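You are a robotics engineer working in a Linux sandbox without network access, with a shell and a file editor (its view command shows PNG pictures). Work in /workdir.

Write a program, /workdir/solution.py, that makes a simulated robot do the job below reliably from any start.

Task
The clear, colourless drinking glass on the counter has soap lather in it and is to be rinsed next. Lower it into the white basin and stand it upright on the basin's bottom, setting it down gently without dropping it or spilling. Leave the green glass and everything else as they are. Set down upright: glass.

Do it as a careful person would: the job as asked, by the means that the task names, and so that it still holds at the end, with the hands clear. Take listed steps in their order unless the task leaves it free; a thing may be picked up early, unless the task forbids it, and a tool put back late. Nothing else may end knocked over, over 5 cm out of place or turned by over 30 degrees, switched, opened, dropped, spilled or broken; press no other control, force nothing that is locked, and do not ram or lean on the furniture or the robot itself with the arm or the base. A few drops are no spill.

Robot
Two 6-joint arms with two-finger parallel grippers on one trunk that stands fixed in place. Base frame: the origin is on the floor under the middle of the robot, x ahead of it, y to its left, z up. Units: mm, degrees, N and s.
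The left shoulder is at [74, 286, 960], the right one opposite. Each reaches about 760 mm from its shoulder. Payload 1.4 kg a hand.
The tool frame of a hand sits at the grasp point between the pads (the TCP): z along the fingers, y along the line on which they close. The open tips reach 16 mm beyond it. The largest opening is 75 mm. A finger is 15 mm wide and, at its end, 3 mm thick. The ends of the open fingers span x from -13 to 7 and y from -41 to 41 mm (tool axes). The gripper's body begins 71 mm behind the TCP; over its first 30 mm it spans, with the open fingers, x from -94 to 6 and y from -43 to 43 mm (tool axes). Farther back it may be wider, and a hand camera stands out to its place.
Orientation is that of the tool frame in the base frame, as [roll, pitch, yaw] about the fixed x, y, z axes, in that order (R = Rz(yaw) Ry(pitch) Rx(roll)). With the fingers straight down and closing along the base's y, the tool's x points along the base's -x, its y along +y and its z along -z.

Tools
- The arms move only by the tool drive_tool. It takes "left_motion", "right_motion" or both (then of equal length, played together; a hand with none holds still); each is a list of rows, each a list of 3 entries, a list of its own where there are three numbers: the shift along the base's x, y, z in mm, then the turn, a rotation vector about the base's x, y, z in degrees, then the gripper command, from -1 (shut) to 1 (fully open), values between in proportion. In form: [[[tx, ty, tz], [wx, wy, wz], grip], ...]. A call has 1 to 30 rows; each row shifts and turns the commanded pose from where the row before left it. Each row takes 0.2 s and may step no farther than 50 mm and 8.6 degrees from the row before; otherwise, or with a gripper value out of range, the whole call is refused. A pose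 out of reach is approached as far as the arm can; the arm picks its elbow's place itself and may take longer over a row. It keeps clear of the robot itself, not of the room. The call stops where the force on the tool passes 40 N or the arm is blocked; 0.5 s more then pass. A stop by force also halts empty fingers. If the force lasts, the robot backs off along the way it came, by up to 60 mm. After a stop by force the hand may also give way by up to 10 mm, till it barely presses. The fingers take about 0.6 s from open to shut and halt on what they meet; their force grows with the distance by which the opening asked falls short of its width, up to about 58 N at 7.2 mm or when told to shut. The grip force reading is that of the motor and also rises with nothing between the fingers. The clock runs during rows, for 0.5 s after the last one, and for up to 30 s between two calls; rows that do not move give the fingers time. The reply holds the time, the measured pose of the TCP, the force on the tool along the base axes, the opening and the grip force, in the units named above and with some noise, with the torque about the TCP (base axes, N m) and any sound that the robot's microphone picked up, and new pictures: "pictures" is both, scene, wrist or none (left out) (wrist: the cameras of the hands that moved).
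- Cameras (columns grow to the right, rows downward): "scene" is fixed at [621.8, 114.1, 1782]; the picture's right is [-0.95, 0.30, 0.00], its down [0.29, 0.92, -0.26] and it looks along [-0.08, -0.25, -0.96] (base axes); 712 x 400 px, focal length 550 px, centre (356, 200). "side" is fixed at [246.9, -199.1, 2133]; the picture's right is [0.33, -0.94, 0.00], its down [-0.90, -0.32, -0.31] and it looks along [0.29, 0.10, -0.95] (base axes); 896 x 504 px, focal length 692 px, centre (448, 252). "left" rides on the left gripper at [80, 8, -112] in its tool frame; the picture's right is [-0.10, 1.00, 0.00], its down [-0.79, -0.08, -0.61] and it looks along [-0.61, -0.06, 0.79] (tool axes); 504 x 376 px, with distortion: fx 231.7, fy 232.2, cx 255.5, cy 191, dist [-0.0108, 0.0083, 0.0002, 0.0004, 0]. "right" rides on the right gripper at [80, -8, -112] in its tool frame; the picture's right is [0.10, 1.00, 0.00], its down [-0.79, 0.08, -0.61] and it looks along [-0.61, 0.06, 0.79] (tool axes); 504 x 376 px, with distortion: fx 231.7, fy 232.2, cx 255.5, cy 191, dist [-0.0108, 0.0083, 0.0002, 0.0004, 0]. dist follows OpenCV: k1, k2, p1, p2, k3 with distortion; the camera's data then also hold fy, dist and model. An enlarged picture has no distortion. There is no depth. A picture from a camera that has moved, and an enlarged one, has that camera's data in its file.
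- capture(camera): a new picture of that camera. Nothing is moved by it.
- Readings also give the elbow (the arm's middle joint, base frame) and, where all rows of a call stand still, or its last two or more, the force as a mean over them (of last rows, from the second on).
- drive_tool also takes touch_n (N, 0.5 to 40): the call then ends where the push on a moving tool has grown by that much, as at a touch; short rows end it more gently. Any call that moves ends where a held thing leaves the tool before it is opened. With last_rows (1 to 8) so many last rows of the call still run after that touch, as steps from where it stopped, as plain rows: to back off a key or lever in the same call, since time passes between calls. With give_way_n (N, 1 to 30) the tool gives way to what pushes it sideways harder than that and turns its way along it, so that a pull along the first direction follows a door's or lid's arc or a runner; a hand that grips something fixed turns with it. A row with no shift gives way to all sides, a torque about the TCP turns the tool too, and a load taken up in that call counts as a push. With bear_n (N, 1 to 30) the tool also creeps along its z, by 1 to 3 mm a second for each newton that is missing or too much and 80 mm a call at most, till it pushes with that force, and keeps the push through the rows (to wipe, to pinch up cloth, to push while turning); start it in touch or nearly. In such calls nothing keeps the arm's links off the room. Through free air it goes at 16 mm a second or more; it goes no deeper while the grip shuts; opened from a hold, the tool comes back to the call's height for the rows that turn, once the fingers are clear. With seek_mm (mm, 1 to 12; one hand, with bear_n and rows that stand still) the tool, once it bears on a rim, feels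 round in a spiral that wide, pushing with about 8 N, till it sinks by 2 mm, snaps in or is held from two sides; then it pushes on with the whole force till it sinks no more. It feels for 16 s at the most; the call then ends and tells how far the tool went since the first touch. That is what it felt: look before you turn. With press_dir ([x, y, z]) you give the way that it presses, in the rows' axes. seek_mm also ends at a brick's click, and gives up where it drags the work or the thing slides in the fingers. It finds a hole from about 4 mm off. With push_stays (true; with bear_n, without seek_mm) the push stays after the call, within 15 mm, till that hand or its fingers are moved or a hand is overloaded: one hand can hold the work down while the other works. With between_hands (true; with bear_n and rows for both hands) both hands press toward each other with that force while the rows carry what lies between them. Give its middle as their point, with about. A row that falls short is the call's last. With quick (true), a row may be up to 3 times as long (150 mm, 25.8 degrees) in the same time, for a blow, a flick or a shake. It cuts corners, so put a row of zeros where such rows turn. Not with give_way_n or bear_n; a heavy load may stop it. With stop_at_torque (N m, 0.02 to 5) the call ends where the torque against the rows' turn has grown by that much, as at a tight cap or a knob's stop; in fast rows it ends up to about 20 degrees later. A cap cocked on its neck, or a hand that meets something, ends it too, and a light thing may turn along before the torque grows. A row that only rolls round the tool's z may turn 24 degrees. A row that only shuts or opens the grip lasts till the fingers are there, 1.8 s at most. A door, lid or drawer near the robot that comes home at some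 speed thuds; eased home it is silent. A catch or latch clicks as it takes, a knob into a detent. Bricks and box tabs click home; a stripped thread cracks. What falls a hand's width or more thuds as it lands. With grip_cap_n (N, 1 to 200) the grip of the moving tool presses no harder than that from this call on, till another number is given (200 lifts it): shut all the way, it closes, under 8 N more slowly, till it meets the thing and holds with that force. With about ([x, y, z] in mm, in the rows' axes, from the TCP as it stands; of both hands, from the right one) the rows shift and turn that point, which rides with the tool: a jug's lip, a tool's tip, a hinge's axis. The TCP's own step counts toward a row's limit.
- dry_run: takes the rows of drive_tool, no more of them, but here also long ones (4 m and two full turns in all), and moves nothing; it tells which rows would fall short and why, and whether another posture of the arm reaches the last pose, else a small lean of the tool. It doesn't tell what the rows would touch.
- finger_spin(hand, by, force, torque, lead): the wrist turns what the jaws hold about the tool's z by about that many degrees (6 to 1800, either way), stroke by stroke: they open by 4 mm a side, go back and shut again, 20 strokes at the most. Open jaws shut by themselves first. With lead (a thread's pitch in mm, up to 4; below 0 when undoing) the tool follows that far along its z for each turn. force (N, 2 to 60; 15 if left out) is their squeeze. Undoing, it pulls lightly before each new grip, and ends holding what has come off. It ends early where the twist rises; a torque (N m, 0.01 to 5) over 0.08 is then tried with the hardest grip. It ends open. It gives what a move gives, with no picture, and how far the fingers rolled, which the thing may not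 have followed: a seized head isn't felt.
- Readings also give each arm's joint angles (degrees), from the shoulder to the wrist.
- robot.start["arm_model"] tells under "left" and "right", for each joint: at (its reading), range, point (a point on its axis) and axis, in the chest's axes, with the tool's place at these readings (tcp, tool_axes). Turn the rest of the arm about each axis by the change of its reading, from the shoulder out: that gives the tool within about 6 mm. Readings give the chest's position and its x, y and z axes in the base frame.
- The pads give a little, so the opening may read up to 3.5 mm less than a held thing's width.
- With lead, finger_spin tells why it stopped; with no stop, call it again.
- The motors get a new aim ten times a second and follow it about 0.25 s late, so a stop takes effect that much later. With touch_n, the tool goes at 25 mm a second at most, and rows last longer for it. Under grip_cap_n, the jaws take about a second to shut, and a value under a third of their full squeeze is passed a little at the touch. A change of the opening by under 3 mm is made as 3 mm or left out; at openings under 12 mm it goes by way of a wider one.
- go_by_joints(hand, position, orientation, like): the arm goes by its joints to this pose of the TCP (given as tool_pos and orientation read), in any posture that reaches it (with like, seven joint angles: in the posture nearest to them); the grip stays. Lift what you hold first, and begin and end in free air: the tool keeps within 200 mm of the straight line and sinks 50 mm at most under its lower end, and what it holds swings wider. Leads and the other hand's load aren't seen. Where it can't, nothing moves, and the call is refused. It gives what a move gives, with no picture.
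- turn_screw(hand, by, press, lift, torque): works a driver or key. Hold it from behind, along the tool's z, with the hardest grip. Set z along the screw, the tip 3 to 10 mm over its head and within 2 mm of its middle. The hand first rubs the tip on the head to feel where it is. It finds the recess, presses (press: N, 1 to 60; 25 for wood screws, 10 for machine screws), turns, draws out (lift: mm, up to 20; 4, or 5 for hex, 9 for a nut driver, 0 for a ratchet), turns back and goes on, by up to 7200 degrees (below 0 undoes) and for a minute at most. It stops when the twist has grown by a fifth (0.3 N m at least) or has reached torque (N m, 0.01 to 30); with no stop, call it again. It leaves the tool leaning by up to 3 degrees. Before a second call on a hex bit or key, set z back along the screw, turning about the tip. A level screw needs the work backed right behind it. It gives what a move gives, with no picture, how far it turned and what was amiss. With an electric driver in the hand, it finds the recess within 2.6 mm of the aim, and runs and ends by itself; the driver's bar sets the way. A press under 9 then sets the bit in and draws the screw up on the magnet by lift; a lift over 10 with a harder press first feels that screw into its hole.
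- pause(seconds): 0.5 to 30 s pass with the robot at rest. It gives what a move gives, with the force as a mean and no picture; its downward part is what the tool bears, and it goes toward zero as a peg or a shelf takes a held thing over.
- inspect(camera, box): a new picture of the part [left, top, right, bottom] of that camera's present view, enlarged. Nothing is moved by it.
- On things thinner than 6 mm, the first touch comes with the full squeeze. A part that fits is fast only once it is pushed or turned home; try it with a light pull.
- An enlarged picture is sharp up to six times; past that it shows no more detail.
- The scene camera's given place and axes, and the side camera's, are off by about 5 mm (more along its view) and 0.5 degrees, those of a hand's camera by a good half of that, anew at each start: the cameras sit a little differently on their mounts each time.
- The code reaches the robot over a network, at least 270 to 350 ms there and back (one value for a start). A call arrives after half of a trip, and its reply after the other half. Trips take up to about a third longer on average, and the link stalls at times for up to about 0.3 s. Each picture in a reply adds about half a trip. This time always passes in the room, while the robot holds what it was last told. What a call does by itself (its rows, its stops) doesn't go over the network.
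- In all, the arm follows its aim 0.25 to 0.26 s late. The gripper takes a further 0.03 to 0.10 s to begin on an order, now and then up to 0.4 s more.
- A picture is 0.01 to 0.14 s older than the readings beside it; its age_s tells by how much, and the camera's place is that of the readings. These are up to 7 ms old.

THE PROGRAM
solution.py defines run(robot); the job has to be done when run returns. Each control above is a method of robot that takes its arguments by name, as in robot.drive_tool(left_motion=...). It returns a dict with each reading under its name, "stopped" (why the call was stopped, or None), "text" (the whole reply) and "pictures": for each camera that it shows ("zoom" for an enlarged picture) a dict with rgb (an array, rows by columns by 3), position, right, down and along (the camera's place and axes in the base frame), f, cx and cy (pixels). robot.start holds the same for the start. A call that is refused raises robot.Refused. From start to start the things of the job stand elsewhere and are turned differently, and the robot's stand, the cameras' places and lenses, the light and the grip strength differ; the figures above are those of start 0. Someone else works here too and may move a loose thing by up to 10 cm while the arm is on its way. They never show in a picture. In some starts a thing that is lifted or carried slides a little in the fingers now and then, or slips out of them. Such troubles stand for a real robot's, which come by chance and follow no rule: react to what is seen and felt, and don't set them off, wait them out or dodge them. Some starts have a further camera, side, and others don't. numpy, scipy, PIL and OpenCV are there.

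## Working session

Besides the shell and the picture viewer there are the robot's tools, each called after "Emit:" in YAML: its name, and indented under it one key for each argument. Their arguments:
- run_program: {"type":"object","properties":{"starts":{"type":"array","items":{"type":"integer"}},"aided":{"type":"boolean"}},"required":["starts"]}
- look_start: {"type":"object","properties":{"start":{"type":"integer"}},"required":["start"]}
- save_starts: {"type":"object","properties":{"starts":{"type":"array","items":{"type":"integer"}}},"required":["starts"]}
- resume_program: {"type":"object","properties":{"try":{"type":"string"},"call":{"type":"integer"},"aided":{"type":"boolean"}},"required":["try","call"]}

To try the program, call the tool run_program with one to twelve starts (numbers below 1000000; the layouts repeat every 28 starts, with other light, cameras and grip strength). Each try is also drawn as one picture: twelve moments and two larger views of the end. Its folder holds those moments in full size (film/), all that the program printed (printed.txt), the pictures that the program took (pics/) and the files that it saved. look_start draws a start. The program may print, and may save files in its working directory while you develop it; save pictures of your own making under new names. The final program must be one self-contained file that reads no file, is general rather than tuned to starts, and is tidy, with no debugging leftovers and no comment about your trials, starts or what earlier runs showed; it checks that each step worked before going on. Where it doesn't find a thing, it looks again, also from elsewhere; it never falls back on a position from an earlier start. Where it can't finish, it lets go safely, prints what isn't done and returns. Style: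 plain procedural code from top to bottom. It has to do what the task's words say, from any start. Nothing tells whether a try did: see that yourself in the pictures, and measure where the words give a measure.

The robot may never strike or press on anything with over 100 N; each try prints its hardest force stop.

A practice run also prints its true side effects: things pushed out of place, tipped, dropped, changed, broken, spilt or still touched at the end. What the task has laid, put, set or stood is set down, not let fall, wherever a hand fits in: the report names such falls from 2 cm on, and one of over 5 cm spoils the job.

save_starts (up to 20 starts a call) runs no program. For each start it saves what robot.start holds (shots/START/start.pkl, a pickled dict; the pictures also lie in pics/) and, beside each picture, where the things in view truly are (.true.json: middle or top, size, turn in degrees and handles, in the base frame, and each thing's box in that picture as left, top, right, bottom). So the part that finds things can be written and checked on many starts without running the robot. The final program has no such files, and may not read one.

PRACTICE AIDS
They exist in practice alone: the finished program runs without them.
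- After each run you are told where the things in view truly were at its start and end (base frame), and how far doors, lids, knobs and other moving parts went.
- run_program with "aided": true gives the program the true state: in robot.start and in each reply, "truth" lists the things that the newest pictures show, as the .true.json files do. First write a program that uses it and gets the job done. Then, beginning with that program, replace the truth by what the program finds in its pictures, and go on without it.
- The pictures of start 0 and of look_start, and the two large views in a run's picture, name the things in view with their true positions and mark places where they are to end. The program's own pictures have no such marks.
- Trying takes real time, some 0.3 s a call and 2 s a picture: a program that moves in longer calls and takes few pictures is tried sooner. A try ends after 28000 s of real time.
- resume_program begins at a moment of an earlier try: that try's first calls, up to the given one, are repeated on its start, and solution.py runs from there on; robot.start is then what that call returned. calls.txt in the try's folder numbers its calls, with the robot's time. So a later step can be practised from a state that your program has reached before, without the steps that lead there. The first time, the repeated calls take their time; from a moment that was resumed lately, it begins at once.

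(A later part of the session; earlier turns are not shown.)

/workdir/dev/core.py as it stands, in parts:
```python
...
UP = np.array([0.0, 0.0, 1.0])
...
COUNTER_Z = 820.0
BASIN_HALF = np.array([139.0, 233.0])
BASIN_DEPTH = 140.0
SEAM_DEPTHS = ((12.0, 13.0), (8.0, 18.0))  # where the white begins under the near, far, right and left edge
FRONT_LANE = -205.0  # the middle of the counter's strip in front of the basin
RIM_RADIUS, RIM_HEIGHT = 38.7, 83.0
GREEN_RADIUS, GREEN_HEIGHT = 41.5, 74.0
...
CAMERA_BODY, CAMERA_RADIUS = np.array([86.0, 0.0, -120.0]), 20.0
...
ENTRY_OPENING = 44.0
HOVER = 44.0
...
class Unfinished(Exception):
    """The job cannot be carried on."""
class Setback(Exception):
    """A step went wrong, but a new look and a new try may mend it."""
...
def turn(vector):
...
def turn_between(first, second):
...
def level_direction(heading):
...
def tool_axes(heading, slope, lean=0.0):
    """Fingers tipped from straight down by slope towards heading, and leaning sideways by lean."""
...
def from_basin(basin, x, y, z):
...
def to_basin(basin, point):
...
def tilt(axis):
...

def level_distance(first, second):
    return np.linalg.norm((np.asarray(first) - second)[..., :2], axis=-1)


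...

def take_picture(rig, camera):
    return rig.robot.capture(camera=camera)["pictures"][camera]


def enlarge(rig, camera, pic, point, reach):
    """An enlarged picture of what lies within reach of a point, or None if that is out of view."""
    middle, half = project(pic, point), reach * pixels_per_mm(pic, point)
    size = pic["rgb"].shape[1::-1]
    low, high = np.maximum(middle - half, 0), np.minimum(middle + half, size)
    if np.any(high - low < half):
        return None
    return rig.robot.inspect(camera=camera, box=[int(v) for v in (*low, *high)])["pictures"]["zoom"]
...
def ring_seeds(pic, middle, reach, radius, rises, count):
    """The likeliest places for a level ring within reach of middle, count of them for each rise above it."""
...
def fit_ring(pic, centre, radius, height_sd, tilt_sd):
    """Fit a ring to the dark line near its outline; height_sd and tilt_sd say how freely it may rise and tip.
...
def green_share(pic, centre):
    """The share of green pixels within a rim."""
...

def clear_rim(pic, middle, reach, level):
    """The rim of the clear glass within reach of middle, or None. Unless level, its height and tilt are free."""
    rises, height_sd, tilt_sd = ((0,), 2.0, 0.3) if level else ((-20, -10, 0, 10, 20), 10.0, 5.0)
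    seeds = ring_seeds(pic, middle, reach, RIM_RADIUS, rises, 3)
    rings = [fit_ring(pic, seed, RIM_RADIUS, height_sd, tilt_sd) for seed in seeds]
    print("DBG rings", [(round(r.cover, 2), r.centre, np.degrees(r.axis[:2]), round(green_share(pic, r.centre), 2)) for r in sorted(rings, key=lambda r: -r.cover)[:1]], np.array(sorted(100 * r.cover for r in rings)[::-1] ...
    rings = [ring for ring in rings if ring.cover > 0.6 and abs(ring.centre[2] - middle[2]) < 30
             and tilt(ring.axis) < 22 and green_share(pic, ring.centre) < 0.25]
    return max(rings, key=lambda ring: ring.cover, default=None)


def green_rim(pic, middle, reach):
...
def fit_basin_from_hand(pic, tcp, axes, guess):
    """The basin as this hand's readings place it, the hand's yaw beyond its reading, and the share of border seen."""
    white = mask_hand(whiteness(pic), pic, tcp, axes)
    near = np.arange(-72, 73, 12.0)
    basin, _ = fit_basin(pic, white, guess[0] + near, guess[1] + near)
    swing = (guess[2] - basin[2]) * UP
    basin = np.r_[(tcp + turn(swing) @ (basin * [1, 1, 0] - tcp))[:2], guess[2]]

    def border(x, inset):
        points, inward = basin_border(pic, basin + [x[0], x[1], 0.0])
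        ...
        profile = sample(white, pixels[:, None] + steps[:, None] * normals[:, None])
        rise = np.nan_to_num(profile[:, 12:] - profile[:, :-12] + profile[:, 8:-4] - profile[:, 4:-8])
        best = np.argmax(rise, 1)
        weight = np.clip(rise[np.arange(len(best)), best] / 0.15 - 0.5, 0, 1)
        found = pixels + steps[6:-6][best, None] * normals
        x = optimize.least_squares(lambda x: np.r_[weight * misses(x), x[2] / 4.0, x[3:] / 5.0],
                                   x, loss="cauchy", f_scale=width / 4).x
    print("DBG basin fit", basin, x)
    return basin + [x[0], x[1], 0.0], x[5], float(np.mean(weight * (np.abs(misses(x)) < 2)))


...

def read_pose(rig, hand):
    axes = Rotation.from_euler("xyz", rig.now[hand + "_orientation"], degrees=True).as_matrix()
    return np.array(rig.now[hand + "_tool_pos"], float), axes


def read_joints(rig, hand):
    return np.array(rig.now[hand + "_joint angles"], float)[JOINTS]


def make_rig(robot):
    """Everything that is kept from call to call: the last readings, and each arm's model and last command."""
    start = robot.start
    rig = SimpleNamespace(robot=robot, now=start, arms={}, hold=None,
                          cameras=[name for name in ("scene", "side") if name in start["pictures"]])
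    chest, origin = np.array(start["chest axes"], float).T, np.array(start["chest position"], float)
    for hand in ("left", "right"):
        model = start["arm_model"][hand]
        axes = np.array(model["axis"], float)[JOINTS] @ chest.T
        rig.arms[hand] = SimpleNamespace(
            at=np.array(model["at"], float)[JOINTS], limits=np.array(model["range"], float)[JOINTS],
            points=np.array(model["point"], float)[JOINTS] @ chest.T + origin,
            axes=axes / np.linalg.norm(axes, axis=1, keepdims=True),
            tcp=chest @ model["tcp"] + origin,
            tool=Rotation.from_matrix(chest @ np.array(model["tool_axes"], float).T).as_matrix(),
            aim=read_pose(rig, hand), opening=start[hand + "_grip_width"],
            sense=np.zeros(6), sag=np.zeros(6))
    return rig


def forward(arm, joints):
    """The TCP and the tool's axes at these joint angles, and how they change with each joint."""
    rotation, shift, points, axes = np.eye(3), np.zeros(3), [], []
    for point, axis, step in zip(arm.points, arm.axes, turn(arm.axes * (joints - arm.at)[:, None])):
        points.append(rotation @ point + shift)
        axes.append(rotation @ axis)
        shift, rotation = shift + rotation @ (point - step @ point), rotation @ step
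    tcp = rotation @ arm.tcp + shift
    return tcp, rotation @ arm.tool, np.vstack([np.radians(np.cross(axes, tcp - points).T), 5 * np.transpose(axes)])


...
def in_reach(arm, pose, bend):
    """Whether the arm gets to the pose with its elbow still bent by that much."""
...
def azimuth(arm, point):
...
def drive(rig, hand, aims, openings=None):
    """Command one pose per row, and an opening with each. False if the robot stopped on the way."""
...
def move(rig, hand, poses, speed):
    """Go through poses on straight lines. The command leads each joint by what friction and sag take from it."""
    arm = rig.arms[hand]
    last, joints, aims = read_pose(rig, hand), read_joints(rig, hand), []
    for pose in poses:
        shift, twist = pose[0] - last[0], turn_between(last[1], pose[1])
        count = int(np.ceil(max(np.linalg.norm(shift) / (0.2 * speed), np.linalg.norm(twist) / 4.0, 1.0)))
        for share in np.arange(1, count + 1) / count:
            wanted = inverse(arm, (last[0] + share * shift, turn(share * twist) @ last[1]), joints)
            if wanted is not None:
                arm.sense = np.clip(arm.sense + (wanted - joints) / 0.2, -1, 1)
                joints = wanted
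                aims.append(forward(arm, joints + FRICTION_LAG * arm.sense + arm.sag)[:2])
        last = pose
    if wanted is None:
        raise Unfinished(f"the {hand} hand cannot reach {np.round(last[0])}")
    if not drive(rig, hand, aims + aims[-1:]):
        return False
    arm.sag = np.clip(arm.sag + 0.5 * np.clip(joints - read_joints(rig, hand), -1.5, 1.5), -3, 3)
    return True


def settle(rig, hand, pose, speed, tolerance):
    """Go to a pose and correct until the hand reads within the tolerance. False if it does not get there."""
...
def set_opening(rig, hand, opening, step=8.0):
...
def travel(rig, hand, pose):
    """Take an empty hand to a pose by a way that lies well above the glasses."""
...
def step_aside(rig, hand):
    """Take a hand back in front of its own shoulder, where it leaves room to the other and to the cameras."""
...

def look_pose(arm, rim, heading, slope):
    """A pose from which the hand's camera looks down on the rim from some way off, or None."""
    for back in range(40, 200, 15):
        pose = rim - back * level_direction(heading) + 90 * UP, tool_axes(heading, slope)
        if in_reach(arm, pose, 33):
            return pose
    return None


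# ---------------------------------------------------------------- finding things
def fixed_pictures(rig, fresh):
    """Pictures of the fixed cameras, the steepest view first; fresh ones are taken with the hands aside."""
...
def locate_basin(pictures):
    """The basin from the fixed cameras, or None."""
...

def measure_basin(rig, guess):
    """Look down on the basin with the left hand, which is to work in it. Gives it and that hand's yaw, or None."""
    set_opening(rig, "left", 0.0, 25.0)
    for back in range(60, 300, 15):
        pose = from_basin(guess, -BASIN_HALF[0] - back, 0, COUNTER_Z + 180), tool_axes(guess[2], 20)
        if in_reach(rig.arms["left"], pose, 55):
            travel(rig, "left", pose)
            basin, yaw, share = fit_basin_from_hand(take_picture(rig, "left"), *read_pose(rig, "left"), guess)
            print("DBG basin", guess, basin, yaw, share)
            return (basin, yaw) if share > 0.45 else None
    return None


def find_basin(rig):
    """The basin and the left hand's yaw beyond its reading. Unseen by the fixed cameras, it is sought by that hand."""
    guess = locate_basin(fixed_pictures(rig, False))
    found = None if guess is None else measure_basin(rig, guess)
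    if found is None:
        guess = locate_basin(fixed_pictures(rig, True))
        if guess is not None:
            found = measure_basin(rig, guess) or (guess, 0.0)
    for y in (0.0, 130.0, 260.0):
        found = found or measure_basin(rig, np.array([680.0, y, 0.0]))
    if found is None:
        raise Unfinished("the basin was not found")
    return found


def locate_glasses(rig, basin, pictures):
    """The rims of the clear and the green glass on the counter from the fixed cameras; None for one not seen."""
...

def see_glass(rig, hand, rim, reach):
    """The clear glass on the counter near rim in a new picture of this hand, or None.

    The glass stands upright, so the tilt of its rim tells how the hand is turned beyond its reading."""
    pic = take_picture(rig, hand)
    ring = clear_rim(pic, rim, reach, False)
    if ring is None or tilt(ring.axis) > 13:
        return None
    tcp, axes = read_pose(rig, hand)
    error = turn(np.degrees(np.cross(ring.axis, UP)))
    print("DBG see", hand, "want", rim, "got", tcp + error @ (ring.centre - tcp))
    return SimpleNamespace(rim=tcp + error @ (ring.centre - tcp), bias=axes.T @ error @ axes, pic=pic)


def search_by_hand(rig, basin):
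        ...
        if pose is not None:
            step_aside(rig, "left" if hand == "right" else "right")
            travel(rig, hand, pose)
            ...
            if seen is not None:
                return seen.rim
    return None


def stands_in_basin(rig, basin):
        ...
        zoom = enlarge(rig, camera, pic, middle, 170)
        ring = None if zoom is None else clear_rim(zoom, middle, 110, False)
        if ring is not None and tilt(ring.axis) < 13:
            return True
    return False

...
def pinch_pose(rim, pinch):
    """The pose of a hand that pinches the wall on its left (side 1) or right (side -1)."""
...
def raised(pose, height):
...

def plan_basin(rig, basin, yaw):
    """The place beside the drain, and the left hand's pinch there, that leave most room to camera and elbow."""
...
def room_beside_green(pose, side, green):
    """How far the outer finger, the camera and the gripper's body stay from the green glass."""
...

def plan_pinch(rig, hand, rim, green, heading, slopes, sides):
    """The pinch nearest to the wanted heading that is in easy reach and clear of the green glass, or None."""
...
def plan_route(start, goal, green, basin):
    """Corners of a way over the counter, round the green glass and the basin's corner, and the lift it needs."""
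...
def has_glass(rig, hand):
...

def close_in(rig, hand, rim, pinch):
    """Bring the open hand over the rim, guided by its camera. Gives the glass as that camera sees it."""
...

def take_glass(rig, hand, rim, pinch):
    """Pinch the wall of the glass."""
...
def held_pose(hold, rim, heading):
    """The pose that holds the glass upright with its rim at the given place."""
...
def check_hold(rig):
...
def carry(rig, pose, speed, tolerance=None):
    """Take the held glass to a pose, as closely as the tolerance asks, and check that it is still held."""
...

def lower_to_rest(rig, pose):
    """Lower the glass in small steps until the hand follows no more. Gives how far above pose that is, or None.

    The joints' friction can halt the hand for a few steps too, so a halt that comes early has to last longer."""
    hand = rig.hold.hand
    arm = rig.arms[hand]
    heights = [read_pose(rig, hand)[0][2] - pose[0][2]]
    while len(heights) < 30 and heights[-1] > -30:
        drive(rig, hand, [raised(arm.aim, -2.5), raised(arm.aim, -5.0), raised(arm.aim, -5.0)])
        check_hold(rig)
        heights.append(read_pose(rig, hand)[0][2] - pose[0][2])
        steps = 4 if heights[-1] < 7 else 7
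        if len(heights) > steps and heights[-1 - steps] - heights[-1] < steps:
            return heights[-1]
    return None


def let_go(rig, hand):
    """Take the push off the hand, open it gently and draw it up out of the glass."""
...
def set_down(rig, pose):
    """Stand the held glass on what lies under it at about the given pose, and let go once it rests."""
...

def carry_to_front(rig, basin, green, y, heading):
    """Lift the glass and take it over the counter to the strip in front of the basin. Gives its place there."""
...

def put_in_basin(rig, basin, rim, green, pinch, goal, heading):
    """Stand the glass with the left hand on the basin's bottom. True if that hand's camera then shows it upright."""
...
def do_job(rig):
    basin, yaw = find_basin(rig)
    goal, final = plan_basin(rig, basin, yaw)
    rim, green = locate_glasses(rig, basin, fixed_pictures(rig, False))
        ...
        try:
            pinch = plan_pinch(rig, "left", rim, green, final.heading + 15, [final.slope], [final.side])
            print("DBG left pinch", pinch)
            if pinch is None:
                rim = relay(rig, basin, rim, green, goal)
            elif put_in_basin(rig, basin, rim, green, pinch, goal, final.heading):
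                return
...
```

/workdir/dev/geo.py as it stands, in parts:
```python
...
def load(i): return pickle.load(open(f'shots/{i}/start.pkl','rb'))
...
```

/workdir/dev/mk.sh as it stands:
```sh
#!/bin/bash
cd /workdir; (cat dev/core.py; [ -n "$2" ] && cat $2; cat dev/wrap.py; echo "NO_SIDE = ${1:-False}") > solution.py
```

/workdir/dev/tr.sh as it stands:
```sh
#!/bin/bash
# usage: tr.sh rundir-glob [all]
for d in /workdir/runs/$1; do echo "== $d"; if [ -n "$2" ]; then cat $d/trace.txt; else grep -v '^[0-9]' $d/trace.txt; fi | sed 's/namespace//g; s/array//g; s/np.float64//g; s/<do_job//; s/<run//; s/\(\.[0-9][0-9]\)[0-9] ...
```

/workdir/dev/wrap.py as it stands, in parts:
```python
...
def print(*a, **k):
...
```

```bash
cd /workdir && python3 - <<'EOF'
s=open('dev/core.py').read()
def rep(a,b,n=1):
    global s
    assert s.count(a)>=1,(a,s.count(a))
    s=s.replace(a,b)
def func(name,new):
    global s
    i=s.index(f"def {name}("); j=s.index("\n\n\n",i)
    s=s[:i]+new.strip("\n")+s[j:]

rep('''FRONT_LANE = -205.0  # the middle of the counter's strip in front of the basin
''','''FRONT_LANE, RELAY_Y = -208.0, 75.0  # the middle of the strip in front of the basin, and where that strip is wide
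''')
func("take_picture",'''
def take_picture(rig, camera):
    """A new picture. That of a hand is placed by how the hand is known to be turned beyond its reading."""
    pic = dict(rig.robot.capture(camera=camera)["pictures"][camera])
    if camera in rig.arms:
        tcp, axes = read_pose(rig, camera)
        error = axes @ rig.arms[camera].bias @ axes.T
        pic["position"] = tcp + error @ (pic["position"] - tcp)
        pic.update({key: error @ pic[key] for key in ("right", "down", "along")})
    return pic
''')
func("clear_rim",'''
def clear_rim(pic, middle, reach, level):
    """The rim of the clear glass within reach of middle, or None. Unless level, its height and tilt are free."""
    rises, height_sd, tilt_sd = ((0,), 2.0, 0.3) if level else (range(-30, 31, 10), 10.0, 5.0)
    seeds = ring_seeds(pic, middle, reach, RIM_RADIUS, rises, 3)
    rings = [fit_ring(pic, seed, RIM_RADIUS, height_sd, tilt_sd) for seed in seeds if elevation(pic["position"], seed) > 14]
    print("DBG rings", [(round(r.cover, 2), r.centre, np.degrees(r.axis[:2]), round(green_share(pic, r.centre), 2)) for r in sorted(rings, key=lambda r: -r.cover)[:1]], np.array(sorted(100 * r.cover for r in rings)[::-1][:10]).astype(int))
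    rings = [ring for ring in rings if ring.cover > 0.6 and abs(ring.centre[2] - middle[2]) < 40
             and tilt(ring.axis) < 13 and green_share(pic, ring.centre) < 0.25]
    return max(rings, key=lambda ring: ring.cover, default=None)
''')
rep('''def level_distance(first, second):''','''def elevation(eye, point):
    return np.degrees(np.arctan2(eye[2] - point[2], level_distance(eye, point)))


def level_distance(first, second):''')
rep('''the hand's yaw beyond its reading, and the share of border seen."""''','''how the hand is turned beyond them, and the share of border seen."""''')
rep("return basin + [x[0], x[1], 0.0], x[5], float","return basin + [x[0], x[1], 0.0], turn(x[3:]), float")
func("read_pose",'''
def read_pose(rig, hand):
    """The TCP as it is read, and the tool's axes as far as they are known to differ from their reading."""
    axes = Rotation.from_euler("xyz", rig.now[hand + "_orientation"], degrees=True).as_matrix()
    return np.array(rig.now[hand + "_tool_pos"], float), axes @ rig.arms[hand].bias


def correct_hand(rig, hand, error):
    """Take into account from now on that the hand was seen to be turned by error about its TCP."""
    arm, axes = rig.arms[hand], read_pose(rig, hand)[1]
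    change = axes.T @ error @ axes
    arm.bias, arm.aim = arm.bias @ change, (arm.aim[0], arm.aim[1] @ change)
''')
rep('''            aim=read_pose(rig, hand), opening=start[hand + "_grip_width"],
            sense=np.zeros(6), sag=np.zeros(6))
''','''            opening=start[hand + "_grip_width"], bias=np.eye(3), sense=np.zeros(6), sag=np.zeros(6))
        rig.arms[hand].aim = read_pose(rig, hand)
''')
rep("return tcp, rotation @ arm.tool, np.vstack","return tcp, rotation @ arm.tool @ arm.bias, np.vstack")
func("inverse",'''
def inverse(arm, pose, joints, slack=0.5):
    """The joint angles for a pose, searched from the given ones, or None if they miss it by more than slack."""
    low, high = (arm.limits + [3.0, -3.0]).T
    low[2] = 20.0
    for _ in range(20):
        tcp, axes, jacobian = forward(arm, joints)
        miss = np.r_[pose[0] - tcp, 5 * turn_between(axes, pose[1])]
        if np.linalg.norm(miss) < 0.1:
            break
        step = np.linalg.lstsq(jacobian, miss, rcond=1e-3)[0]
        free = ((joints > low) | (step > 0)) & ((joints < high) | (step < 0))
        step = np.linalg.lstsq(jacobian * free, miss, rcond=1e-3)[0]
        joints = np.clip(joints + step * min(1.0, 20 / (np.abs(step).max() + 1e-9)), low, high)
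    return joints if np.linalg.norm(miss) < slack else None
''')
rep("turn(share * twist) @ last[1]), joints)","turn(share * twist) @ last[1]), joints, 12.0)")
func("look_pose",'''
def look_pose(arm, rim, heading, slope):
    """A pose from which the hand's camera looks down on the rim from some way off, or None."""
    for back in range(40, 200, 15):
        pose = rim - back * level_direction(heading) + 95 * UP, tool_axes(heading, min(slope, 42))
        if in_reach(arm, pose, 38):
            return pose
    return None
''')
func("measure_basin",'''
def measure_basin(rig, guess):
    """The basin near guess as the left hand, which is to work in it, sees it from above, or None."""
    set_opening(rig, "left", 0.0, 25.0)
    for back in range(60, 300, 15):
        pose = from_basin(guess, -BASIN_HALF[0] - back, 0, COUNTER_Z + 180), tool_axes(guess[2], 20)
        if in_reach(rig.arms["left"], pose, 55):
            travel(rig, "left", pose)
            basin, error, share = fit_basin_from_hand(take_picture(rig, "left"), *read_pose(rig, "left"), guess)
            print("DBG basin", guess, basin, share)
            if share < 0.45:
                return None
            correct_hand(rig, "left", error)
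            return basin
    return None
''')
func("find_basin",'''
def find_basin(rig):
    """The basin. If the fixed cameras do not show it, the left hand looks along the counter."""
    for fresh in (False, True):
        guess = locate_basin(fixed_pictures(rig, fresh))
        basin = None if guess is None else measure_basin(rig, guess)
        if basin is not None:
            return basin
    if guess is not None:
        return guess
    for y in (0.0, 130.0, 260.0):
        basin = measure_basin(rig, np.array([680.0, y, 0.0]))
        if basin is not None:
            return basin
    raise Unfinished("the basin was not found")
''')
func("see_glass",'''
def see_glass(rig, hand, rim, reach):
    """The rim of the clear glass near rim in a new picture of this hand, or None.

    The glass stands upright, so the tilt of its rim tells how the hand is turned beyond its reading."""
    ring = clear_rim(take_picture(rig, hand), rim, reach, False)
    if ring is None:
        return None
    tcp, error = read_pose(rig, hand)[0], turn(np.degrees(np.cross(ring.axis, UP)))
    correct_hand(rig, hand, error)
    print("DBG see", hand, "want", rim, "got", tcp + error @ (ring.centre - tcp))
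    return tcp + error @ (ring.centre - tcp)
''')
rep("                return seen.rim\n","                return seen\n")
rep('''        ring = None if zoom is None else clear_rim(zoom, middle, 110, False)
        if ring is not None and tilt(ring.axis) < 13:
''','''        if zoom is not None and clear_rim(zoom, middle, 110, False) is not None:
''')
func("plan_basin",'''
def entry_height(pose):
    """How far above its pose in the basin the hand has to come in for its camera to pass over the counter."""
    return COUNTER_Z + CAMERA_RADIUS + 25 - (pose[0] + pose[1] @ CAMERA_BODY)[2]


def plan_basin(rig, basin):
    """A place beside the drain, and the steepest pinch there that leaves room to the left hand's camera and elbow."""
    for least_room, bend in ((26, 40), (15, 30)):
        for slope in range(42, 67, 3):
            for x, y in ((10, 55), (18, 46)):
                rim = from_basin(basin, x, y, COUNTER_Z - BASIN_DEPTH + RIM_HEIGHT)
                for heading in range(-72, -44, 2):
                    pinch = SimpleNamespace(heading=heading + basin[2], slope=slope, side=-1)
                    pose = pinch_pose(rim, pinch)
                    camera = to_basin(basin, pose[0] + pose[1] @ CAMERA_BODY)
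                    room = np.min(BASIN_HALF - [0, 22] - np.abs(camera)) - CAMERA_RADIUS
                    if room > least_room and in_reach(rig.arms["left"], raised(pose, entry_height(pose)), bend):
                        print("DBG plan", x, y, pinch, room)
                        return rim, pinch
    raise Unfinished("the left hand cannot reach the basin's bottom")
''')
func("plan_pinch",'''
def plan_pinch(rig, hand, rim, green, final):
    """The handiest pinch that is in easy reach and clear of the green glass, or None.

    The left hand has to take the glass as it will hold it in the basin, which is the final pinch."""
    arm = rig.arms[hand]
    if hand == "left":
        heading, slopes, sides = final.heading + 15, [final.slope], [final.side]
    else:
        heading, slopes, sides = azimuth(arm, rim), range(42, 67, 3), (1, -1)
    options = [(abs(swing) + 2 * k + 40 * j, SimpleNamespace(heading=heading + swing, slope=slope, side=side))
               for swing in range(-45, 46, 15) for k, slope in enumerate(slopes) for j, side in enumerate(sides)]
    for room, bend in ((18, 38), (8, 28)):
        for _, pinch in sorted(options, key=lambda option: option[0]):
            pose = pinch_pose(rim, pinch)
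            if room_beside_green(pose, pinch.side, green) > room and in_reach(arm, raised(pose, HOVER), bend):
                print("DBG pinch", hand, pinch)
                return pinch
    return None
''')
func("close_in",'''
def close_in(rig, hand, rim, green, final):
    """Bring the open hand over the glass, guided by its camera. Gives the rim as seen by it, and the pinch."""
    pinch = plan_pinch(rig, hand, rim, green, final)
    look = None if pinch is None else look_pose(rig.arms[hand], rim, pinch.heading, pinch.slope - 5)
    if look is None:
        raise Unfinished("no hand can take hold of the glass where it stands")
    set_opening(rig, hand, ENTRY_OPENING, 25.0)
    for _ in range(2):
        travel(rig, hand, look)
        seen = see_glass(rig, hand, rim, 60)
        if seen is None or level_distance(seen, rim) > 45:
            raise Setback("the glass is not where it was")
        pinch = plan_pinch(rig, hand, seen, None if green is None else green + seen - rim, final)
        if pinch is None:
            raise Setback("the glass is hard to reach")
        hover = raised(pinch_pose(seen, pinch), HOVER)
        settle(rig, hand, hover, 80, 6.0)
        if elevation(hover[0] + hover[1] @ CAMERA_BODY, seen) < 19:
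            break
        near = clear_rim(take_picture(rig, hand), seen, 25, False)
        if near is not None and np.linalg.norm(near.centre - seen) < 12:
            return (seen + near.centre) / 2, pinch
    return seen, pinch
''')
func("take_glass",'''
def take_glass(rig, hand, rim, green, final):
    """Pinch the wall of the glass."""
    step_aside(rig, other(hand))
    rim, pinch = close_in(rig, hand, rim, green, final)
    pose = pinch_pose(rim, pinch)
    settle(rig, hand, raised(pose, 28), 40, 6.0)
    if settle(rig, hand, pose, 30, 3.5):
        set_opening(rig, hand, 0.0)
        if has_glass(rig, hand):
            rig.hold = SimpleNamespace(hand=hand, pinch=pinch, rim=rim, sag=rig.arms[hand].sag,
                                       trail=[(read_pose(rig, hand)[0], pose[1])], width=rig.now[hand + "_grip_width"])
            return rig.hold
    let_go(rig, hand)
    raise Setback("the fingers missed the wall of the glass")
''')
rep('step_aside(rig, "left" if hand == "right" else "right")','step_aside(rig, other(hand))')
rep('''def read_joints(rig, hand):''','''def other(hand):
    return "left" if hand == "right" else "right"


def read_joints(rig, hand):''')
func("lower_to_rest",'''
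def lower_to_rest(rig, pose):
    """Lower the glass in small steps until the hand follows no more. Gives how far above pose that is, or None.

    The joints' friction can halt the hand for a few steps too, so a halt that comes early has to last longer."""
    hand = rig.hold.hand
    arm = rig.arms[hand]
    places = [read_pose(rig, hand)[0] - pose[0]]
    while len(places) < 30 and places[-1][2] > -30:
        step = 0.6 * (places[0] - places[-1]) * [1, 1, 0] - 5 * UP
        drive(rig, hand, [(arm.aim[0] + share * step, arm.aim[1]) for share in (0.5, 1, 1)])
        check_hold(rig)
        places.append(read_pose(rig, hand)[0] - pose[0])
        steps = 3 if places[-1][2] < 7 else 6
        if len(places) > steps and places[-1 - steps][2] - places[-1][2] < steps:
            return places[-1][2]
    return None
''')
func("carry_to_front",'''
def carry_to_front(rig, basin, green, heading):
    """Lift the glass and take it over the counter to the strip in front of the basin. Gives its place there."""
    hold = rig.hold
    place = from_basin(basin, FRONT_LANE, RELAY_Y, hold.rim[2])
    route, lift = plan_route(hold.rim, place, green, basin)
    print("DBG route", route, lift)
    carry(rig, held_pose(hold, hold.rim + lift * UP, hold.pinch.heading), 50, 8.0)
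    for before, point in zip([hold.rim] + route, route):
        if level_distance(before, point) > 30:
            carry(rig, held_pose(hold, point + lift * UP, heading(point)), 100)
    return place
''')
func("relay",'''
def relay(rig, basin, rim, green, final):
    """Stand the glass with the right hand in front of the basin. Gives where it was left."""
    arm = rig.arms["right"]
    hold = take_glass(rig, "right", rim, green, final)
    place = carry_to_front(rig, basin, green, lambda point: azimuth(arm, point))
    set_down(rig, held_pose(hold, place, azimuth(arm, place)))
    return np.r_[place[:2], COUNTER_Z + RIM_HEIGHT]
''')
func("put_in_basin",'''
def put_in_basin(rig, basin, rim, green, final, goal):
    """Stand the glass with the left hand on the basin's bottom. True if that hand's camera then shows it upright."""
    hold = take_glass(rig, "left", rim, green, final)
    x, y = to_basin(basin, goal)
    entry = entry_height(pinch_pose(goal, final))
    goal = from_basin(basin, x, y, hold.rim[2] - BASIN_DEPTH)
    pose = held_pose(hold, goal, final.heading)
    carry_to_front(rig, basin, green, lambda point: hold.pinch.heading)
    carry(rig, held_pose(hold, from_basin(basin, 70 - BASIN_HALF[0], y, hold.rim[2] + 25), final.heading), 100)
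    carry(rig, raised(pose, entry), 100, 10.0)
    set_down(rig, pose)
    move(rig, "left", [raised(pose, entry)], 60)
    return clear_rim(take_picture(rig, "left"), goal, 40, False) is not None
''')
rep('''    basin, yaw = find_basin(rig)
    goal, final = plan_basin(rig, basin, yaw)''','''    basin = find_basin(rig)
    goal, final = plan_basin(rig, basin)''')
rep('''            pinch = plan_pinch(rig, "left", rim, green, final.heading + 15, [final.slope], [final.side])
            print("DBG left pinch", pinch)
            if pinch is None:
                rim = relay(rig, basin, rim, green, goal)
            elif put_in_basin(rig, basin, rim, green, pinch, goal, final.heading):''','''            if plan_pinch(rig, "left", rim, green, final) is None:
                rim = relay(rig, basin, rim, green, final)
            elif put_in_basin(rig, basin, rim, green, final, goal):''')
open('dev/core.py','w').write(s)
EOF
cat > dev/t.py <<'EOF'
import sys,time; sys.path.insert(0,'dev')
import core as c, geo, numpy as np
from types import SimpleNamespace as S
np.set_printoptions(precision=1,suppress=True,linewidth=200)
rig=c.make_rig(S(start=geo.load(0)))
for basin in ([667,103,0.],[667,53,0.],[717,103,0.],[727,93,0.]):
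  basin=np.array(basin); t=time.time()
  g,f=c.plan_basin(rig,basin); print(c.entry_height(c.pinch_pose(g,f)),time.time()-t)
  t=time.time()
  print(c.plan_pinch(rig,'left',np.array([600,-330,903.]),None,f),time.time()-t)
  c.plan_pinch(rig,'left',c.from_basin(basin,-208,75,903),None,f)
for p in ([721,-340],[800,-340],[570,-448],[500,-400],[760,-420]): print(p,c.plan_pinch(rig,'right',np.array(p+[903.]),np.array([686,-190,894.]),f))
EOF
python3 dev/t.py; dev/mk.sh
```

```text
DBG plan 10 55 namespace(heading=np.float64(-62.0), slope=42, side=-1) 28.39997935934457
79.48822295857497 0.00886225700378418
None 0.19170475006103516
DBG pinch left namespace(heading=np.float64(-47.0), slope=42, side=-1)
DBG plan 10 55 namespace(heading=np.float64(-62.0), slope=45, side=-1) 26.802175043647054
87.0498551023062 0.03393363952636719
None 0.14396286010742188
DBG pinch left namespace(heading=np.float64(-47.0), slope=45, side=-1)
DBG plan 10 55 namespace(heading=np.float64(-60.0), slope=63, side=-1) 27.945803491350148
133.06342242215112 0.29765844345092773
None 0.11512923240661621
DBG pinch left namespace(heading=np.float64(-45.0), slope=63, side=-1)
DBG plan 10 55 namespace(heading=np.float64(-60.0), slope=66, side=-1) 28.953889649640672
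140.64327967555505 0.41182518005371094
None 0.12578606605529785
DBG pinch left namespace(heading=np.float64(-45.0), slope=66, side=-1)
DBG pinch right namespace(heading=np.float64(-3.461645268493948), slope=54, side=1)
[721, -340] namespace(heading=np.float64(-3.461645268493948), slope=54, side=1)
[800, -340] None
DBG pinch right namespace(heading=np.float64(-16.179474122058032), slope=42, side=1)
[570, -448] namespace(heading=np.float64(-16.179474122058032), slope=42, side=1)
DBG pinch right namespace(heading=np.float64(-12.801092114360017), slope=42, side=1)
[500, -400] namespace(heading=np.float64(-12.801092114360017), slope=42, side=1)
DBG pinch right namespace(heading=np.float64(5.274193340533728), slope=66, side=1)
[760, -420] namespace(heading=np.float64(5.274193340533728), slope=66, side=1)
```

```bash
cd /workdir && dev/tr.sh 011_start18 all | tail -22 | cut -c1-140; sed -i 's/for least_room, bend in ((26, 40), (15, 30)):/for least_room, bend in ((26, 36), (15, 28)):/' dev/core.py; dev/mk.sh
```

```text
47 t110 l move<settle<carry 5 [693.4 149.1 781.2] Fz 0.6 w 8.4 el 41.3 [([707, 172, 756], 4, 711)] 
48 t111 l move<settle<carry 2 [695.5 148.6 784.8] Fz -0.1 w 8.4 el 39.6 [([710, 172, 760], 3, 715)] 
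49 t113 l move<carry<set_down 5 [699.9 147.7 766.5] Fz 0.9 w 8.4 el 35.6 [([713, 172, 742], 3, 698)] 
50 t114 l lower_to_rest<set_down<put_in_basin 3 [699.3 147.6 757.8] Fz -0.2 w 8.4 el 35.0 [([712, 172, 734], 3, 689)] 
51 t116 l lower_to_rest<set_down<put_in_basin 3 [700.8 146.9 753.2] Fz 1.6 w 8.4 el 35.0 [([715, 172, 731], 3, 687)] 
52 t117 l lower_to_rest<set_down<put_in_basin 3 [700.7 147.4 753.3] Fz 0.9 w 8.4 el 35.7 [([714, 172, 730], 3, 685)] 
53 t118 l lower_to_rest<set_down<put_in_basin 3 [699.6 147.5 746.5] Fz 0.3 w 8.4 el 35.4 [([713, 172, 723], 3, 678)] 
54 t120 l lower_to_rest<set_down<put_in_basin 3 [701.5 147.2 745.8] Fz 1.2 w 8.4 el 34.2 [([714, 172, 722], 3, 678)] 
55 t121 l lower_to_rest<set_down<put_in_basin 3 [703.7 147. 745.1] Fz 2.4 w 8.4 el 34.0 [([717, 171, 722], 3, 677)] 
56 t122 l lower_to_rest<set_down<put_in_basin 3 [706.6 145.8 744.5] Fz 2.8 w 8.4 el 32.6 [([720, 171, 722], 3, 677)] 
57 t124 l lower_to_rest<set_down<put_in_basin 3 [708.1 146.3 744.1] Fz 4.7 w 8.4 el 31.7 [([721, 171, 722], 3, 677)] 
rest 0.60
58 t125 l let_go<set_down<put_in_basin 2 [708.5 147. 744.9] Fz -1.6 w 8.4 el 29.2 [([721, 171, 722], 3, 677)] 
59 t129 l set_opening<let_go<set_down 12 [710.6 145.9 747.6] Fz 0.0 w 43.8 el 28.5 [([723, 166, 720], 5, 673)] 
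60 t131 l move<let_go<set_down 8 [706.4 146.7 794.6] Fz -2.1 w 43.8 el 35.6 [([723, 166, 720], 5, 673)] 
61 t133 l move<put_in_basin 4 [695.9 148. 815.6] Fz -1.2 w 43.8 el 39.2 [([723, 166, 720], 5, 673)] 
62 capture left [([723, 166, 720], 5, 673)]
rings [(0.83, ([732.5, 161.4, 748.2]), ([-3.9, -6.6]), 0)] [83 82 81 80 80 78 55 42]
final 5.03
63 t137 l move<put_in_basin 5 [700.3 149. 871.8] Fz -1.1 w 43.8 el 29.1 [([723, 166, 720], 5, 673)] 
The clear glass stands upright in the basin.
64 t143 l move<travel<step_aside 27 [ 268. 300.9 1003.8] Fz -1.1 w 43.8 el 103.3 [([723, 166, 720], 5, 673)] 
```

Emit:
run_program:
  starts: [1,2,4,5,6,7,8,9]
  aided: true

```text
start 1: the program ran to its end; ended at 147 s after 65 calls; force stops 0; side effects: none; picture: runs/012_start1/film.png
truly, at the start (base frame, mm): glass middle [670.0, -399.0, 862.0], turned -117.0 degrees; basin middle [667.0, 103.0, 719.0], turned -90.0 degrees; microfibre cloth middle [534.0, -227.0, 827.0], its own corners [[467.0, -148.0, 821.0], [465.0, -161.0, 823.0], [461.0, -159.0, 827.0], [472.0, -151.0, 831.0]], 27% lying open; notice card middle [477.0, -420.0, 820.0], turned -90.0 degrees; glass middle [686.0, -170.0, 857.0], turned -80.0 degrees
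truly, at the end (base frame, mm): glass middle [678.0, 151.0, 720.0], turned -71.0 degrees; basin middle [667.0, 103.0, 719.0], turned -90.0 degrees; notice card middle [477.0, -420.0, 820.0], turned -90.0 degrees; microfibre cloth middle [534.0, -227.0, 827.0], its own corners [[467.0, -148.0, 821.0], [465.0, -161.0, 823.0], [461.0, -159.0, 827.0], [472.0, -151.0, 831.0]], 27% lying open
truly, parts that move: drain stopper turns from 0 (shut) to 90 (open) degrees: 90 at the start, 90 to 90 on the way, 90 at the end; tap lever turns from 0 (shut) to 25 (open) degrees: -0 at the start, -0 to -0 on the way, -0 at the end; temperature lever turns from -45 (shut) to 45 (open) degrees: -3 at the start, -3 to -3 on the way, -3 at the end; socket lid turns from 0 (shut) to 100 (open) degrees: -0 at the start, -0 to -0 on the way, -0 at the end; foam soap pump slides from 0 (shut) to 15 (open) mm: -0 at the start, -0 to -0 on the way, -0 at the end; left cupboard door turns from 0 (shut) to 90 (open) degrees: 0 at the start, 0 to 0 on the way, 0 at the end
The clear glass stands upright in the basin.

start 2: the program ran to its end; ended at 124 s after 57 calls; force stops 0; side effects: none; picture: runs/012_start2/film.png
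truly, at the start (base frame, mm): glass middle [581.0, -448.0, 862.0], turned -79.0 degrees; basin middle [667.0, 53.0, 719.0], turned -90.0 degrees; microfibre cloth middle [534.0, -277.0, 827.0], its own corners [[467.0, -198.0, 821.0], [465.0, -211.0, 823.0], [461.0, -209.0, 827.0], [472.0, -201.0, 831.0]], 27% lying open; notice card middle [477.0, -470.0, 820.0], turned -90.0 degrees; glass middle [686.0, -241.0, 857.0], turned -80.0 degrees
truly, at the end (base frame, mm): glass middle [673.0, 94.0, 719.0], turned -32.0 degrees; basin middle [667.0, 53.0, 719.0], turned -90.0 degrees; microfibre cloth middle [534.0, -277.0, 827.0], its own corners [[467.0, -198.0, 821.0], [465.0, -211.0, 823.0], [461.0, -209.0, 827.0], [472.0, -201.0, 831.0]], 27% lying open; notice card middle [477.0, -470.0, 820.0], turned -90.0 degrees
truly, parts that move: tap lever turns from 0 (shut) to 25 (open) degrees: -0 at the start, -0 to -0 on the way, -0 at the end; temperature lever turns from -45 (shut) to 45 (open) degrees: -3 at the start, -3 to -3 on the way, -3 at the end; socket lid turns from 0 (shut) to 100 (open) degrees: -0 at the start, -0 to -0 on the way, -0 at the end; foam soap pump slides from 0 (shut) to 15 (open) mm: -0 at the start, -0 to -0 on the way, -0 at the end; drain stopper turns from 0 (shut) to 90 (open) degrees: 90 at the start, 90 to 90 on the way, 90 at the end
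The clear glass stands upright in the basin.

start 4: the program ran to its end; ended at 126 s after 59 calls; force stops 0; side effects: none; picture: runs/012_start4/film.png
truly, at the start (base frame, mm): glass middle [593.0, -364.0, 862.0], turned 106.0 degrees; basin middle [667.0, 103.0, 719.0], turned -90.0 degrees; microfibre cloth middle [534.0, -227.0, 827.0], its own corners [[467.0, -148.0, 821.0], [465.0, -161.0, 823.0], [461.0, -159.0, 827.0], [472.0, -151.0, 831.0]], 27% lying open; notice card middle [477.0, -420.0, 820.0], turned -90.0 degrees; glass middle [686.0, -191.0, 857.0], turned -80.0 degrees
truly, at the end (base frame, mm): glass middle [677.0, 139.0, 719.0], turned 161.0 degrees; basin middle [667.0, 103.0, 719.0], turned -90.0 degrees; notice card middle [477.0, -420.0, 820.0], turned -90.0 degrees; microfibre cloth middle [534.0, -227.0, 827.0], its own corners [[467.0, -148.0, 821.0], [465.0, -161.0, 823.0], [461.0, -159.0, 827.0], [472.0, -151.0, 831.0]], 27% lying open
truly, parts that move: drain stopper turns from 0 (shut) to 90 (open) degrees: 90 at the start, 90 to 90 on the way, 90 at the end; tap lever turns from 0 (shut) to 25 (open) degrees: -0 at the start, -0 to -0 on the way, -0 at the end; temperature lever turns from -45 (shut) to 45 (open) degrees: -3 at the start, -3 to -3 on the way, -3 at the end; socket lid turns from 0 (shut) to 100 (open) degrees: -0 at the start, -0 to -0 on the way, -0 at the end; foam soap pump slides from 0 (shut) to 15 (open) mm: -0 at the start, -0 to -0 on the way, -0 at the end
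The clear glass stands upright in the basin.

start 5: the program ran to its end; ended at 124 s after 55 calls; force stops 0; side effects: none; picture: runs/012_start5/film.png
truly, at the start (base frame, mm): glass middle [674.0, -388.0, 862.0], turned 160.0 degrees; basin middle [667.0, 53.0, 719.0], turned -90.0 degrees; microfibre cloth middle [534.0, -277.0, 827.0], its own corners [[467.0, -198.0, 821.0], [465.0, -211.0, 823.0], [461.0, -209.0, 827.0], [472.0, -201.0, 831.0]], 27% lying open; notice card middle [477.0, -470.0, 820.0], turned -90.0 degrees; glass middle [686.0, -241.0, 857.0], turned -80.0 degrees
truly, at the end (base frame, mm): glass middle [668.0, 99.0, 719.0], turned -156.0 degrees; basin middle [667.0, 53.0, 719.0], turned -90.0 degrees; microfibre cloth middle [534.0, -277.0, 827.0], its own corners [[467.0, -198.0, 821.0], [465.0, -211.0, 823.0], [461.0, -209.0, 827.0], [472.0, -201.0, 831.0]], 27% lying open; notice card middle [477.0, -470.0, 820.0], turned -90.0 degrees; water bottle middle [585.0, 595.0, 926.0], turned -60.0 degrees; glass middle [686.0, -241.0, 857.0], turned -80.0 degrees
truly, parts that move: drain stopper turns from 0 (shut) to 90 (open) degrees: 90 at the start, 90 to 90 on the way, 90 at the end; tap lever turns from 0 (shut) to 25 (open) degrees: -0 at the start, -0 to -0 on the way, -0 at the end; socket lid turns from 0 (shut) to 100 (open) degrees: -0 at the start, -0 to -0 on the way, -0 at the end; foam soap pump slides from 0 (shut) to 15 (open) mm: -0 at the start, -0 to -0 on the way, -0 at the end; temperature lever turns from -45 (shut) to 45 (open) degrees: -3 at the start, -3 to -3 on the way, -3 at the end; left cupboard door turns from 0 (shut) to 90 (open) degrees: 0 at the start, 0 to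 0 on the way, 0 at the end
The clear glass stands upright in the basin.

start 6: the program ran to its end; ended at 132 s after 62 calls; force stops 0; side effects: none; picture: runs/012_start6/film.png
truly, at the start (base frame, mm): glass middle [633.0, -399.0, 862.0], turned 172.0 degrees; basin middle [667.0, 103.0, 719.0], turned -90.0 degrees; microfibre cloth middle [534.0, -227.0, 827.0], its own corners [[467.0, -148.0, 821.0], [465.0, -161.0, 823.0], [461.0, -159.0, 827.0], [472.0, -151.0, 831.0]], 27% lying open; notice card middle [477.0, -420.0, 820.0], turned -90.0 degrees; glass middle [686.0, -191.0, 857.0], turned -80.0 degrees
truly, at the end (base frame, mm): glass middle [680.0, 146.0, 720.0], turned -169.0 degrees; basin middle [667.0, 103.0, 719.0], turned -90.0 degrees; notice card middle [477.0, -420.0, 820.0], turned -90.0 degrees; microfibre cloth middle [534.0, -227.0, 827.0], its own corners [[467.0, -148.0, 821.0], [465.0, -161.0, 823.0], [461.0, -159.0, 827.0], [472.0, -151.0, 831.0]], 27% lying open
truly, parts that move: drain stopper turns from 0 (shut) to 90 (open) degrees: 90 at the start, 90 to 90 on the way, 90 at the end; tap lever turns from 0 (shut) to 25 (open) degrees: -0 at the start, -0 to -0 on the way, -0 at the end; temperature lever turns from -45 (shut) to 45 (open) degrees: -3 at the start, -3 to -3 on the way, -3 at the end; socket lid turns from 0 (shut) to 100 (open) degrees: -0 at the start, -0 to -0 on the way, -0 at the end; foam soap pump slides from 0 (shut) to 15 (open) mm: -0 at the start, -0 to -0 on the way, -0 at the end
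The clear glass stands upright in the basin.

start 7: the program ran to its end; ended at 124 s after 54 calls; force stops 0; side effects: none; picture: runs/012_start7/film.png
truly, at the start (base frame, mm): glass middle [702.0, -357.0, 862.0], turned 35.0 degrees; basin middle [667.0, 103.0, 719.0], turned -90.0 degrees; microfibre cloth middle [534.0, -227.0, 827.0], its own corners [[467.0, -148.0, 821.0], [465.0, -161.0, 823.0], [461.0, -159.0, 827.0], [472.0, -151.0, 831.0]], 27% lying open; notice card middle [477.0, -420.0, 820.0], turned -90.0 degrees; glass middle [686.0, -167.0, 857.0], turned -80.0 degrees
truly, at the end (base frame, mm): glass middle [678.0, 147.0, 720.0], turned 44.0 degrees; basin middle [667.0, 103.0, 719.0], turned -90.0 degrees; notice card middle [477.0, -420.0, 820.0], turned -90.0 degrees; microfibre cloth middle [534.0, -227.0, 827.0], its own corners [[467.0, -148.0, 821.0], [465.0, -161.0, 823.0], [461.0, -159.0, 827.0], [472.0, -151.0, 831.0]], 27% lying open
truly, parts that move: drain stopper turns from 0 (shut) to 90 (open) degrees: 90 at the start, 90 to 90 on the way, 90 at the end; tap lever turns from 0 (shut) to 25 (open) degrees: -0 at the start, -0 to -0 on the way, -0 at the end; temperature lever turns from -45 (shut) to 45 (open) degrees: -3 at the start, -3 to -3 on the way, -3 at the end; socket lid turns from 0 (shut) to 100 (open) degrees: -0 at the start, -0 to -0 on the way, -0 at the end; foam soap pump slides from 0 (shut) to 15 (open) mm: -0 at the start, -0 to -0 on the way, -0 at the end; left cupboard door turns from 0 (shut) to 90 (open) degrees: 0 at the start, 0 to 0 on the way, 0 at the end
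The clear glass stands upright in the basin.

start 8: the program ran to its end; ended at 124 s after 57 calls; force stops 0; side effects: none; picture: runs/012_start8/film.png
truly, at the start (base frame, mm): glass middle [698.0, -329.0, 862.0], turned -130.0 degrees; basin middle [667.0, 103.0, 719.0], turned -90.0 degrees; microfibre cloth middle [534.0, -227.0, 827.0], its own corners [[467.0, -148.0, 821.0], [465.0, -161.0, 823.0], [461.0, -159.0, 827.0], [472.0, -151.0, 831.0]], 27% lying open; notice card middle [477.0, -420.0, 820.0], turned -90.0 degrees; glass middle [686.0, -166.0, 857.0], turned -80.0 degrees
truly, at the end (base frame, mm): glass middle [673.0, 151.0, 719.0], turned -91.0 degrees; basin middle [667.0, 103.0, 719.0], turned -90.0 degrees; notice card middle [477.0, -420.0, 820.0], turned -90.0 degrees; microfibre cloth middle [534.0, -227.0, 827.0], its own corners [[467.0, -148.0, 821.0], [465.0, -161.0, 823.0], [461.0, -159.0, 827.0], [472.0, -151.0, 831.0]], 27% lying open
truly, parts that move: drain stopper turns from 0 (shut) to 90 (open) degrees: 90 at the start, 90 to 90 on the way, 90 at the end; tap lever turns from 0 (shut) to 25 (open) degrees: -0 at the start, -0 to -0 on the way, -0 at the end; temperature lever turns from -45 (shut) to 45 (open) degrees: -3 at the start, -3 to -3 on the way, -3 at the end; foam soap pump slides from 0 (shut) to 15 (open) mm: -0 at the start, -0 to -0 on the way, -0 at the end; socket lid turns from 0 (shut) to 100 (open) degrees: -0 at the start, -0 to -0 on the way, -0 at the end
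The clear glass stands upright in the basin.

start 9: the program ran to its end; ended at 123 s after 54 calls; force stops 0; side effects: none; picture: runs/012_start9/film.png
truly, at the start (base frame, mm): glass middle [593.0, -377.0, 862.0], turned 101.0 degrees; basin middle [667.0, 103.0, 719.0], turned -90.0 degrees; microfibre cloth middle [534.0, -227.0, 827.0], its own corners [[467.0, -148.0, 821.0], [465.0, -161.0, 823.0], [461.0, -159.0, 827.0], [472.0, -151.0, 831.0]], 27% lying open; notice card middle [477.0, -420.0, 820.0], turned -90.0 degrees; glass middle [686.0, -191.0, 857.0], turned -80.0 degrees
truly, at the end (base frame, mm): glass middle [677.0, 148.0, 720.0], turned 137.0 degrees; basin middle [667.0, 103.0, 719.0], turned -90.0 degrees; notice card middle [477.0, -420.0, 820.0], turned -90.0 degrees; microfibre cloth middle [534.0, -227.0, 827.0], its own corners [[467.0, -148.0, 821.0], [465.0, -161.0, 823.0], [461.0, -159.0, 827.0], [472.0, -151.0, 831.0]], 27% lying open
truly, parts that move: drain stopper turns from 0 (shut) to 90 (open) degrees: 90 at the start, 90 to 90 on the way, 90 at the end; tap lever turns from 0 (shut) to 25 (open) degrees: -0 at the start, -0 to -0 on the way, -0 at the end; temperature lever turns from -45 (shut) to 45 (open) degrees: -3 at the start, -3 to -3 on the way, -3 at the end; socket lid turns from 0 (shut) to 100 (open) degrees: -0 at the start, -0 to -0 on the way, -0 at the end; foam soap pump slides from 0 (shut) to 15 (open) mm: -0 at the start, -0 to -0 on the way, -0 at the end; left cupboard door turns from 0 (shut) to 90 (open) degrees: 0 at the start, 0 to 0 on the way, 0 at the end
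The clear glass stands upright in the basin.
```

```bash
cd /workdir; cat > dev/au.py <<'EOF'
import sys,glob,re,pickle,numpy as np
np.set_printoptions(precision=0,suppress=True,linewidth=220)
def glass(r):
    for t in r.get('truth') or []:
        if t['name']=='glass' and min(t['size'][:2])<82 and t['size'][2]>78: return t
for g in sys.argv[1:]:
  for d in sorted(glob.glob('/workdir/runs/'+g),key=lambda d:(d.split('/')[-1][:3],int(d.split('start')[-1]))):
    T=open(d+'/trace.txt').read().split('\n'); L=[l for l in pickle.load(open(d+'/log.pkl','rb')) if l[0]!='print']
    rows=[l for l in T if l and l[0].isdigit()]
    out=[]; hold=None
    for l,(name,kw,r) in zip(rows,L):
        if name!='drive_tool': continue
        h='left' if 'left_motion' in kw else 'right'; t=glass(r); w=r[h+'_grip_width']
        if 'set_opening<take_glass' in l: hold=dict(w=[w],dz=[],tilt=[],h=h)
        if hold is not None:
            if 'set_opening<let_go' in l:
                s=f"{h[0].upper()} w{hold['w'][0]:.1f}>{min(hold['w']):.1f}"
                if t and hold['dz']: s+=f" dz{hold['dz'][0]:.0f}>{hold['dz'][-1]:.0f} t{max(hold['tilt'])} fall{hold['z']-t['centre'][2]:.0f} @{t['centre'][0]-bx[0]:.0f},{t['centre'][1]-bx[1]:.0f} t{t['tilt']}"
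                out.append(s); hold=None
            else:
                hold['w'].append(w)
                if t: hold['dz'].append(r[h+'_tool_pos'][2]-t['centre'][2]); hold['tilt'].append(t['tilt']); hold['z']=t['centre'][2]
        for x in r.get('truth') or []:
            if x['name']=='basin': bx=x['centre']
        if r['stopped']: out.append('STOP '+str(r['stopped'])[:50])
    cov=[int(100*float(m.group(1))) if (m:=re.search(r'rings \[\((\d\.?\d*)',l)) else 0 for l in T if l.startswith('DBG rings')]
    rest=[l.split()[2][:4] for l in T if l.startswith('DBG rest')]
    sl=[re.search(r'slope=(\d+)',l).group(1) for l in T if l.startswith('DBG pinch')]
    bs=[l.split()[-1][:4] for l in T if l.startswith('DBG basin [')]
    msg=[l for l in T if l and not l[0].isdigit() and not l.startswith('DBG') and 'stands upright' not in l]
    print(d.split('/')[-1][4:].replace('start',''),'|',' | '.join(out),'| cov',*cov,'rest',*rest,'sl',*sl[1::3],'b',*bs,*msg)
EOF
python3 dev/au.py '012*'
```

```text
1 | R w7.8>7.4 dz15>14 t6 fall2 @-209,92 t0 | L w5.2>5.2 dz32>35 t5 fall3 @11,48 t5 | cov 100 87 100 82 99 rest 0.0 1.89 sl 51 42 b 0.64
2 | R w6.9>6.6 dz49>53 t3 fall1 @-196,53 t0 | L w5.7>5.4 dz28>31 t4 fall3 @6,41 t6 | cov 100 97 77 100 75 100 rest 2.20 0.79 sl 42 42 b 0.73
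4 | R w6.2>6.2 dz33>40 t3 fall1 @-205,64 t0 | L w5.5>5.2 dz31>32 t4 fall3 @10,36 t6 | cov 100 94 71 100 84 91 rest 7.5 -0.3 sl 42 42 b 0.69
5 | R w7.6>7.2 dz30>34 t3 fall1 @-215,76 t0 | L w6.8>6.8 dz34>35 t3 fall2 @1,46 t5 | cov 100 82 79 100 82 87 rest 3.59 -0.5 sl 45 42 b 0.71
6 | R w6.7>6.5 dz21>28 t5 fall2 @-209,81 t0 | L w5.2>5.2 dz41>43 t5 fall3 @13,43 t6 | cov 100 89 68 100 85 100 rest 7.20 1.60 sl 42 42 b 0.77
7 | R w7.3>7.3 dz21>25 t5 fall2 @-201,83 t0 | L w6.5>6.2 dz33>34 t4 fall2 @11,44 t6 | cov 98 83 100 71 99 rest 3.5 -1.0 sl 48 42 b 0.74
8 | R w10.0>8.1 dz21>29 t9 fall3 @-207,80 t0 | L w6.8>6.5 dz37>38 t5 fall3 @6,48 t5 | cov 100 80 100 74 99 rest 8.60 -0.7 sl 51 42 b 0.74
9 | R w6.2>5.7 dz33>38 t4 fall2 @-209,78 t0 | L w7.3>6.8 dz31>35 t5 fall2 @10,45 t6 | cov 98 90 69 100 75 100 rest 6.19 1.69 sl 42 42 b 0.74
```

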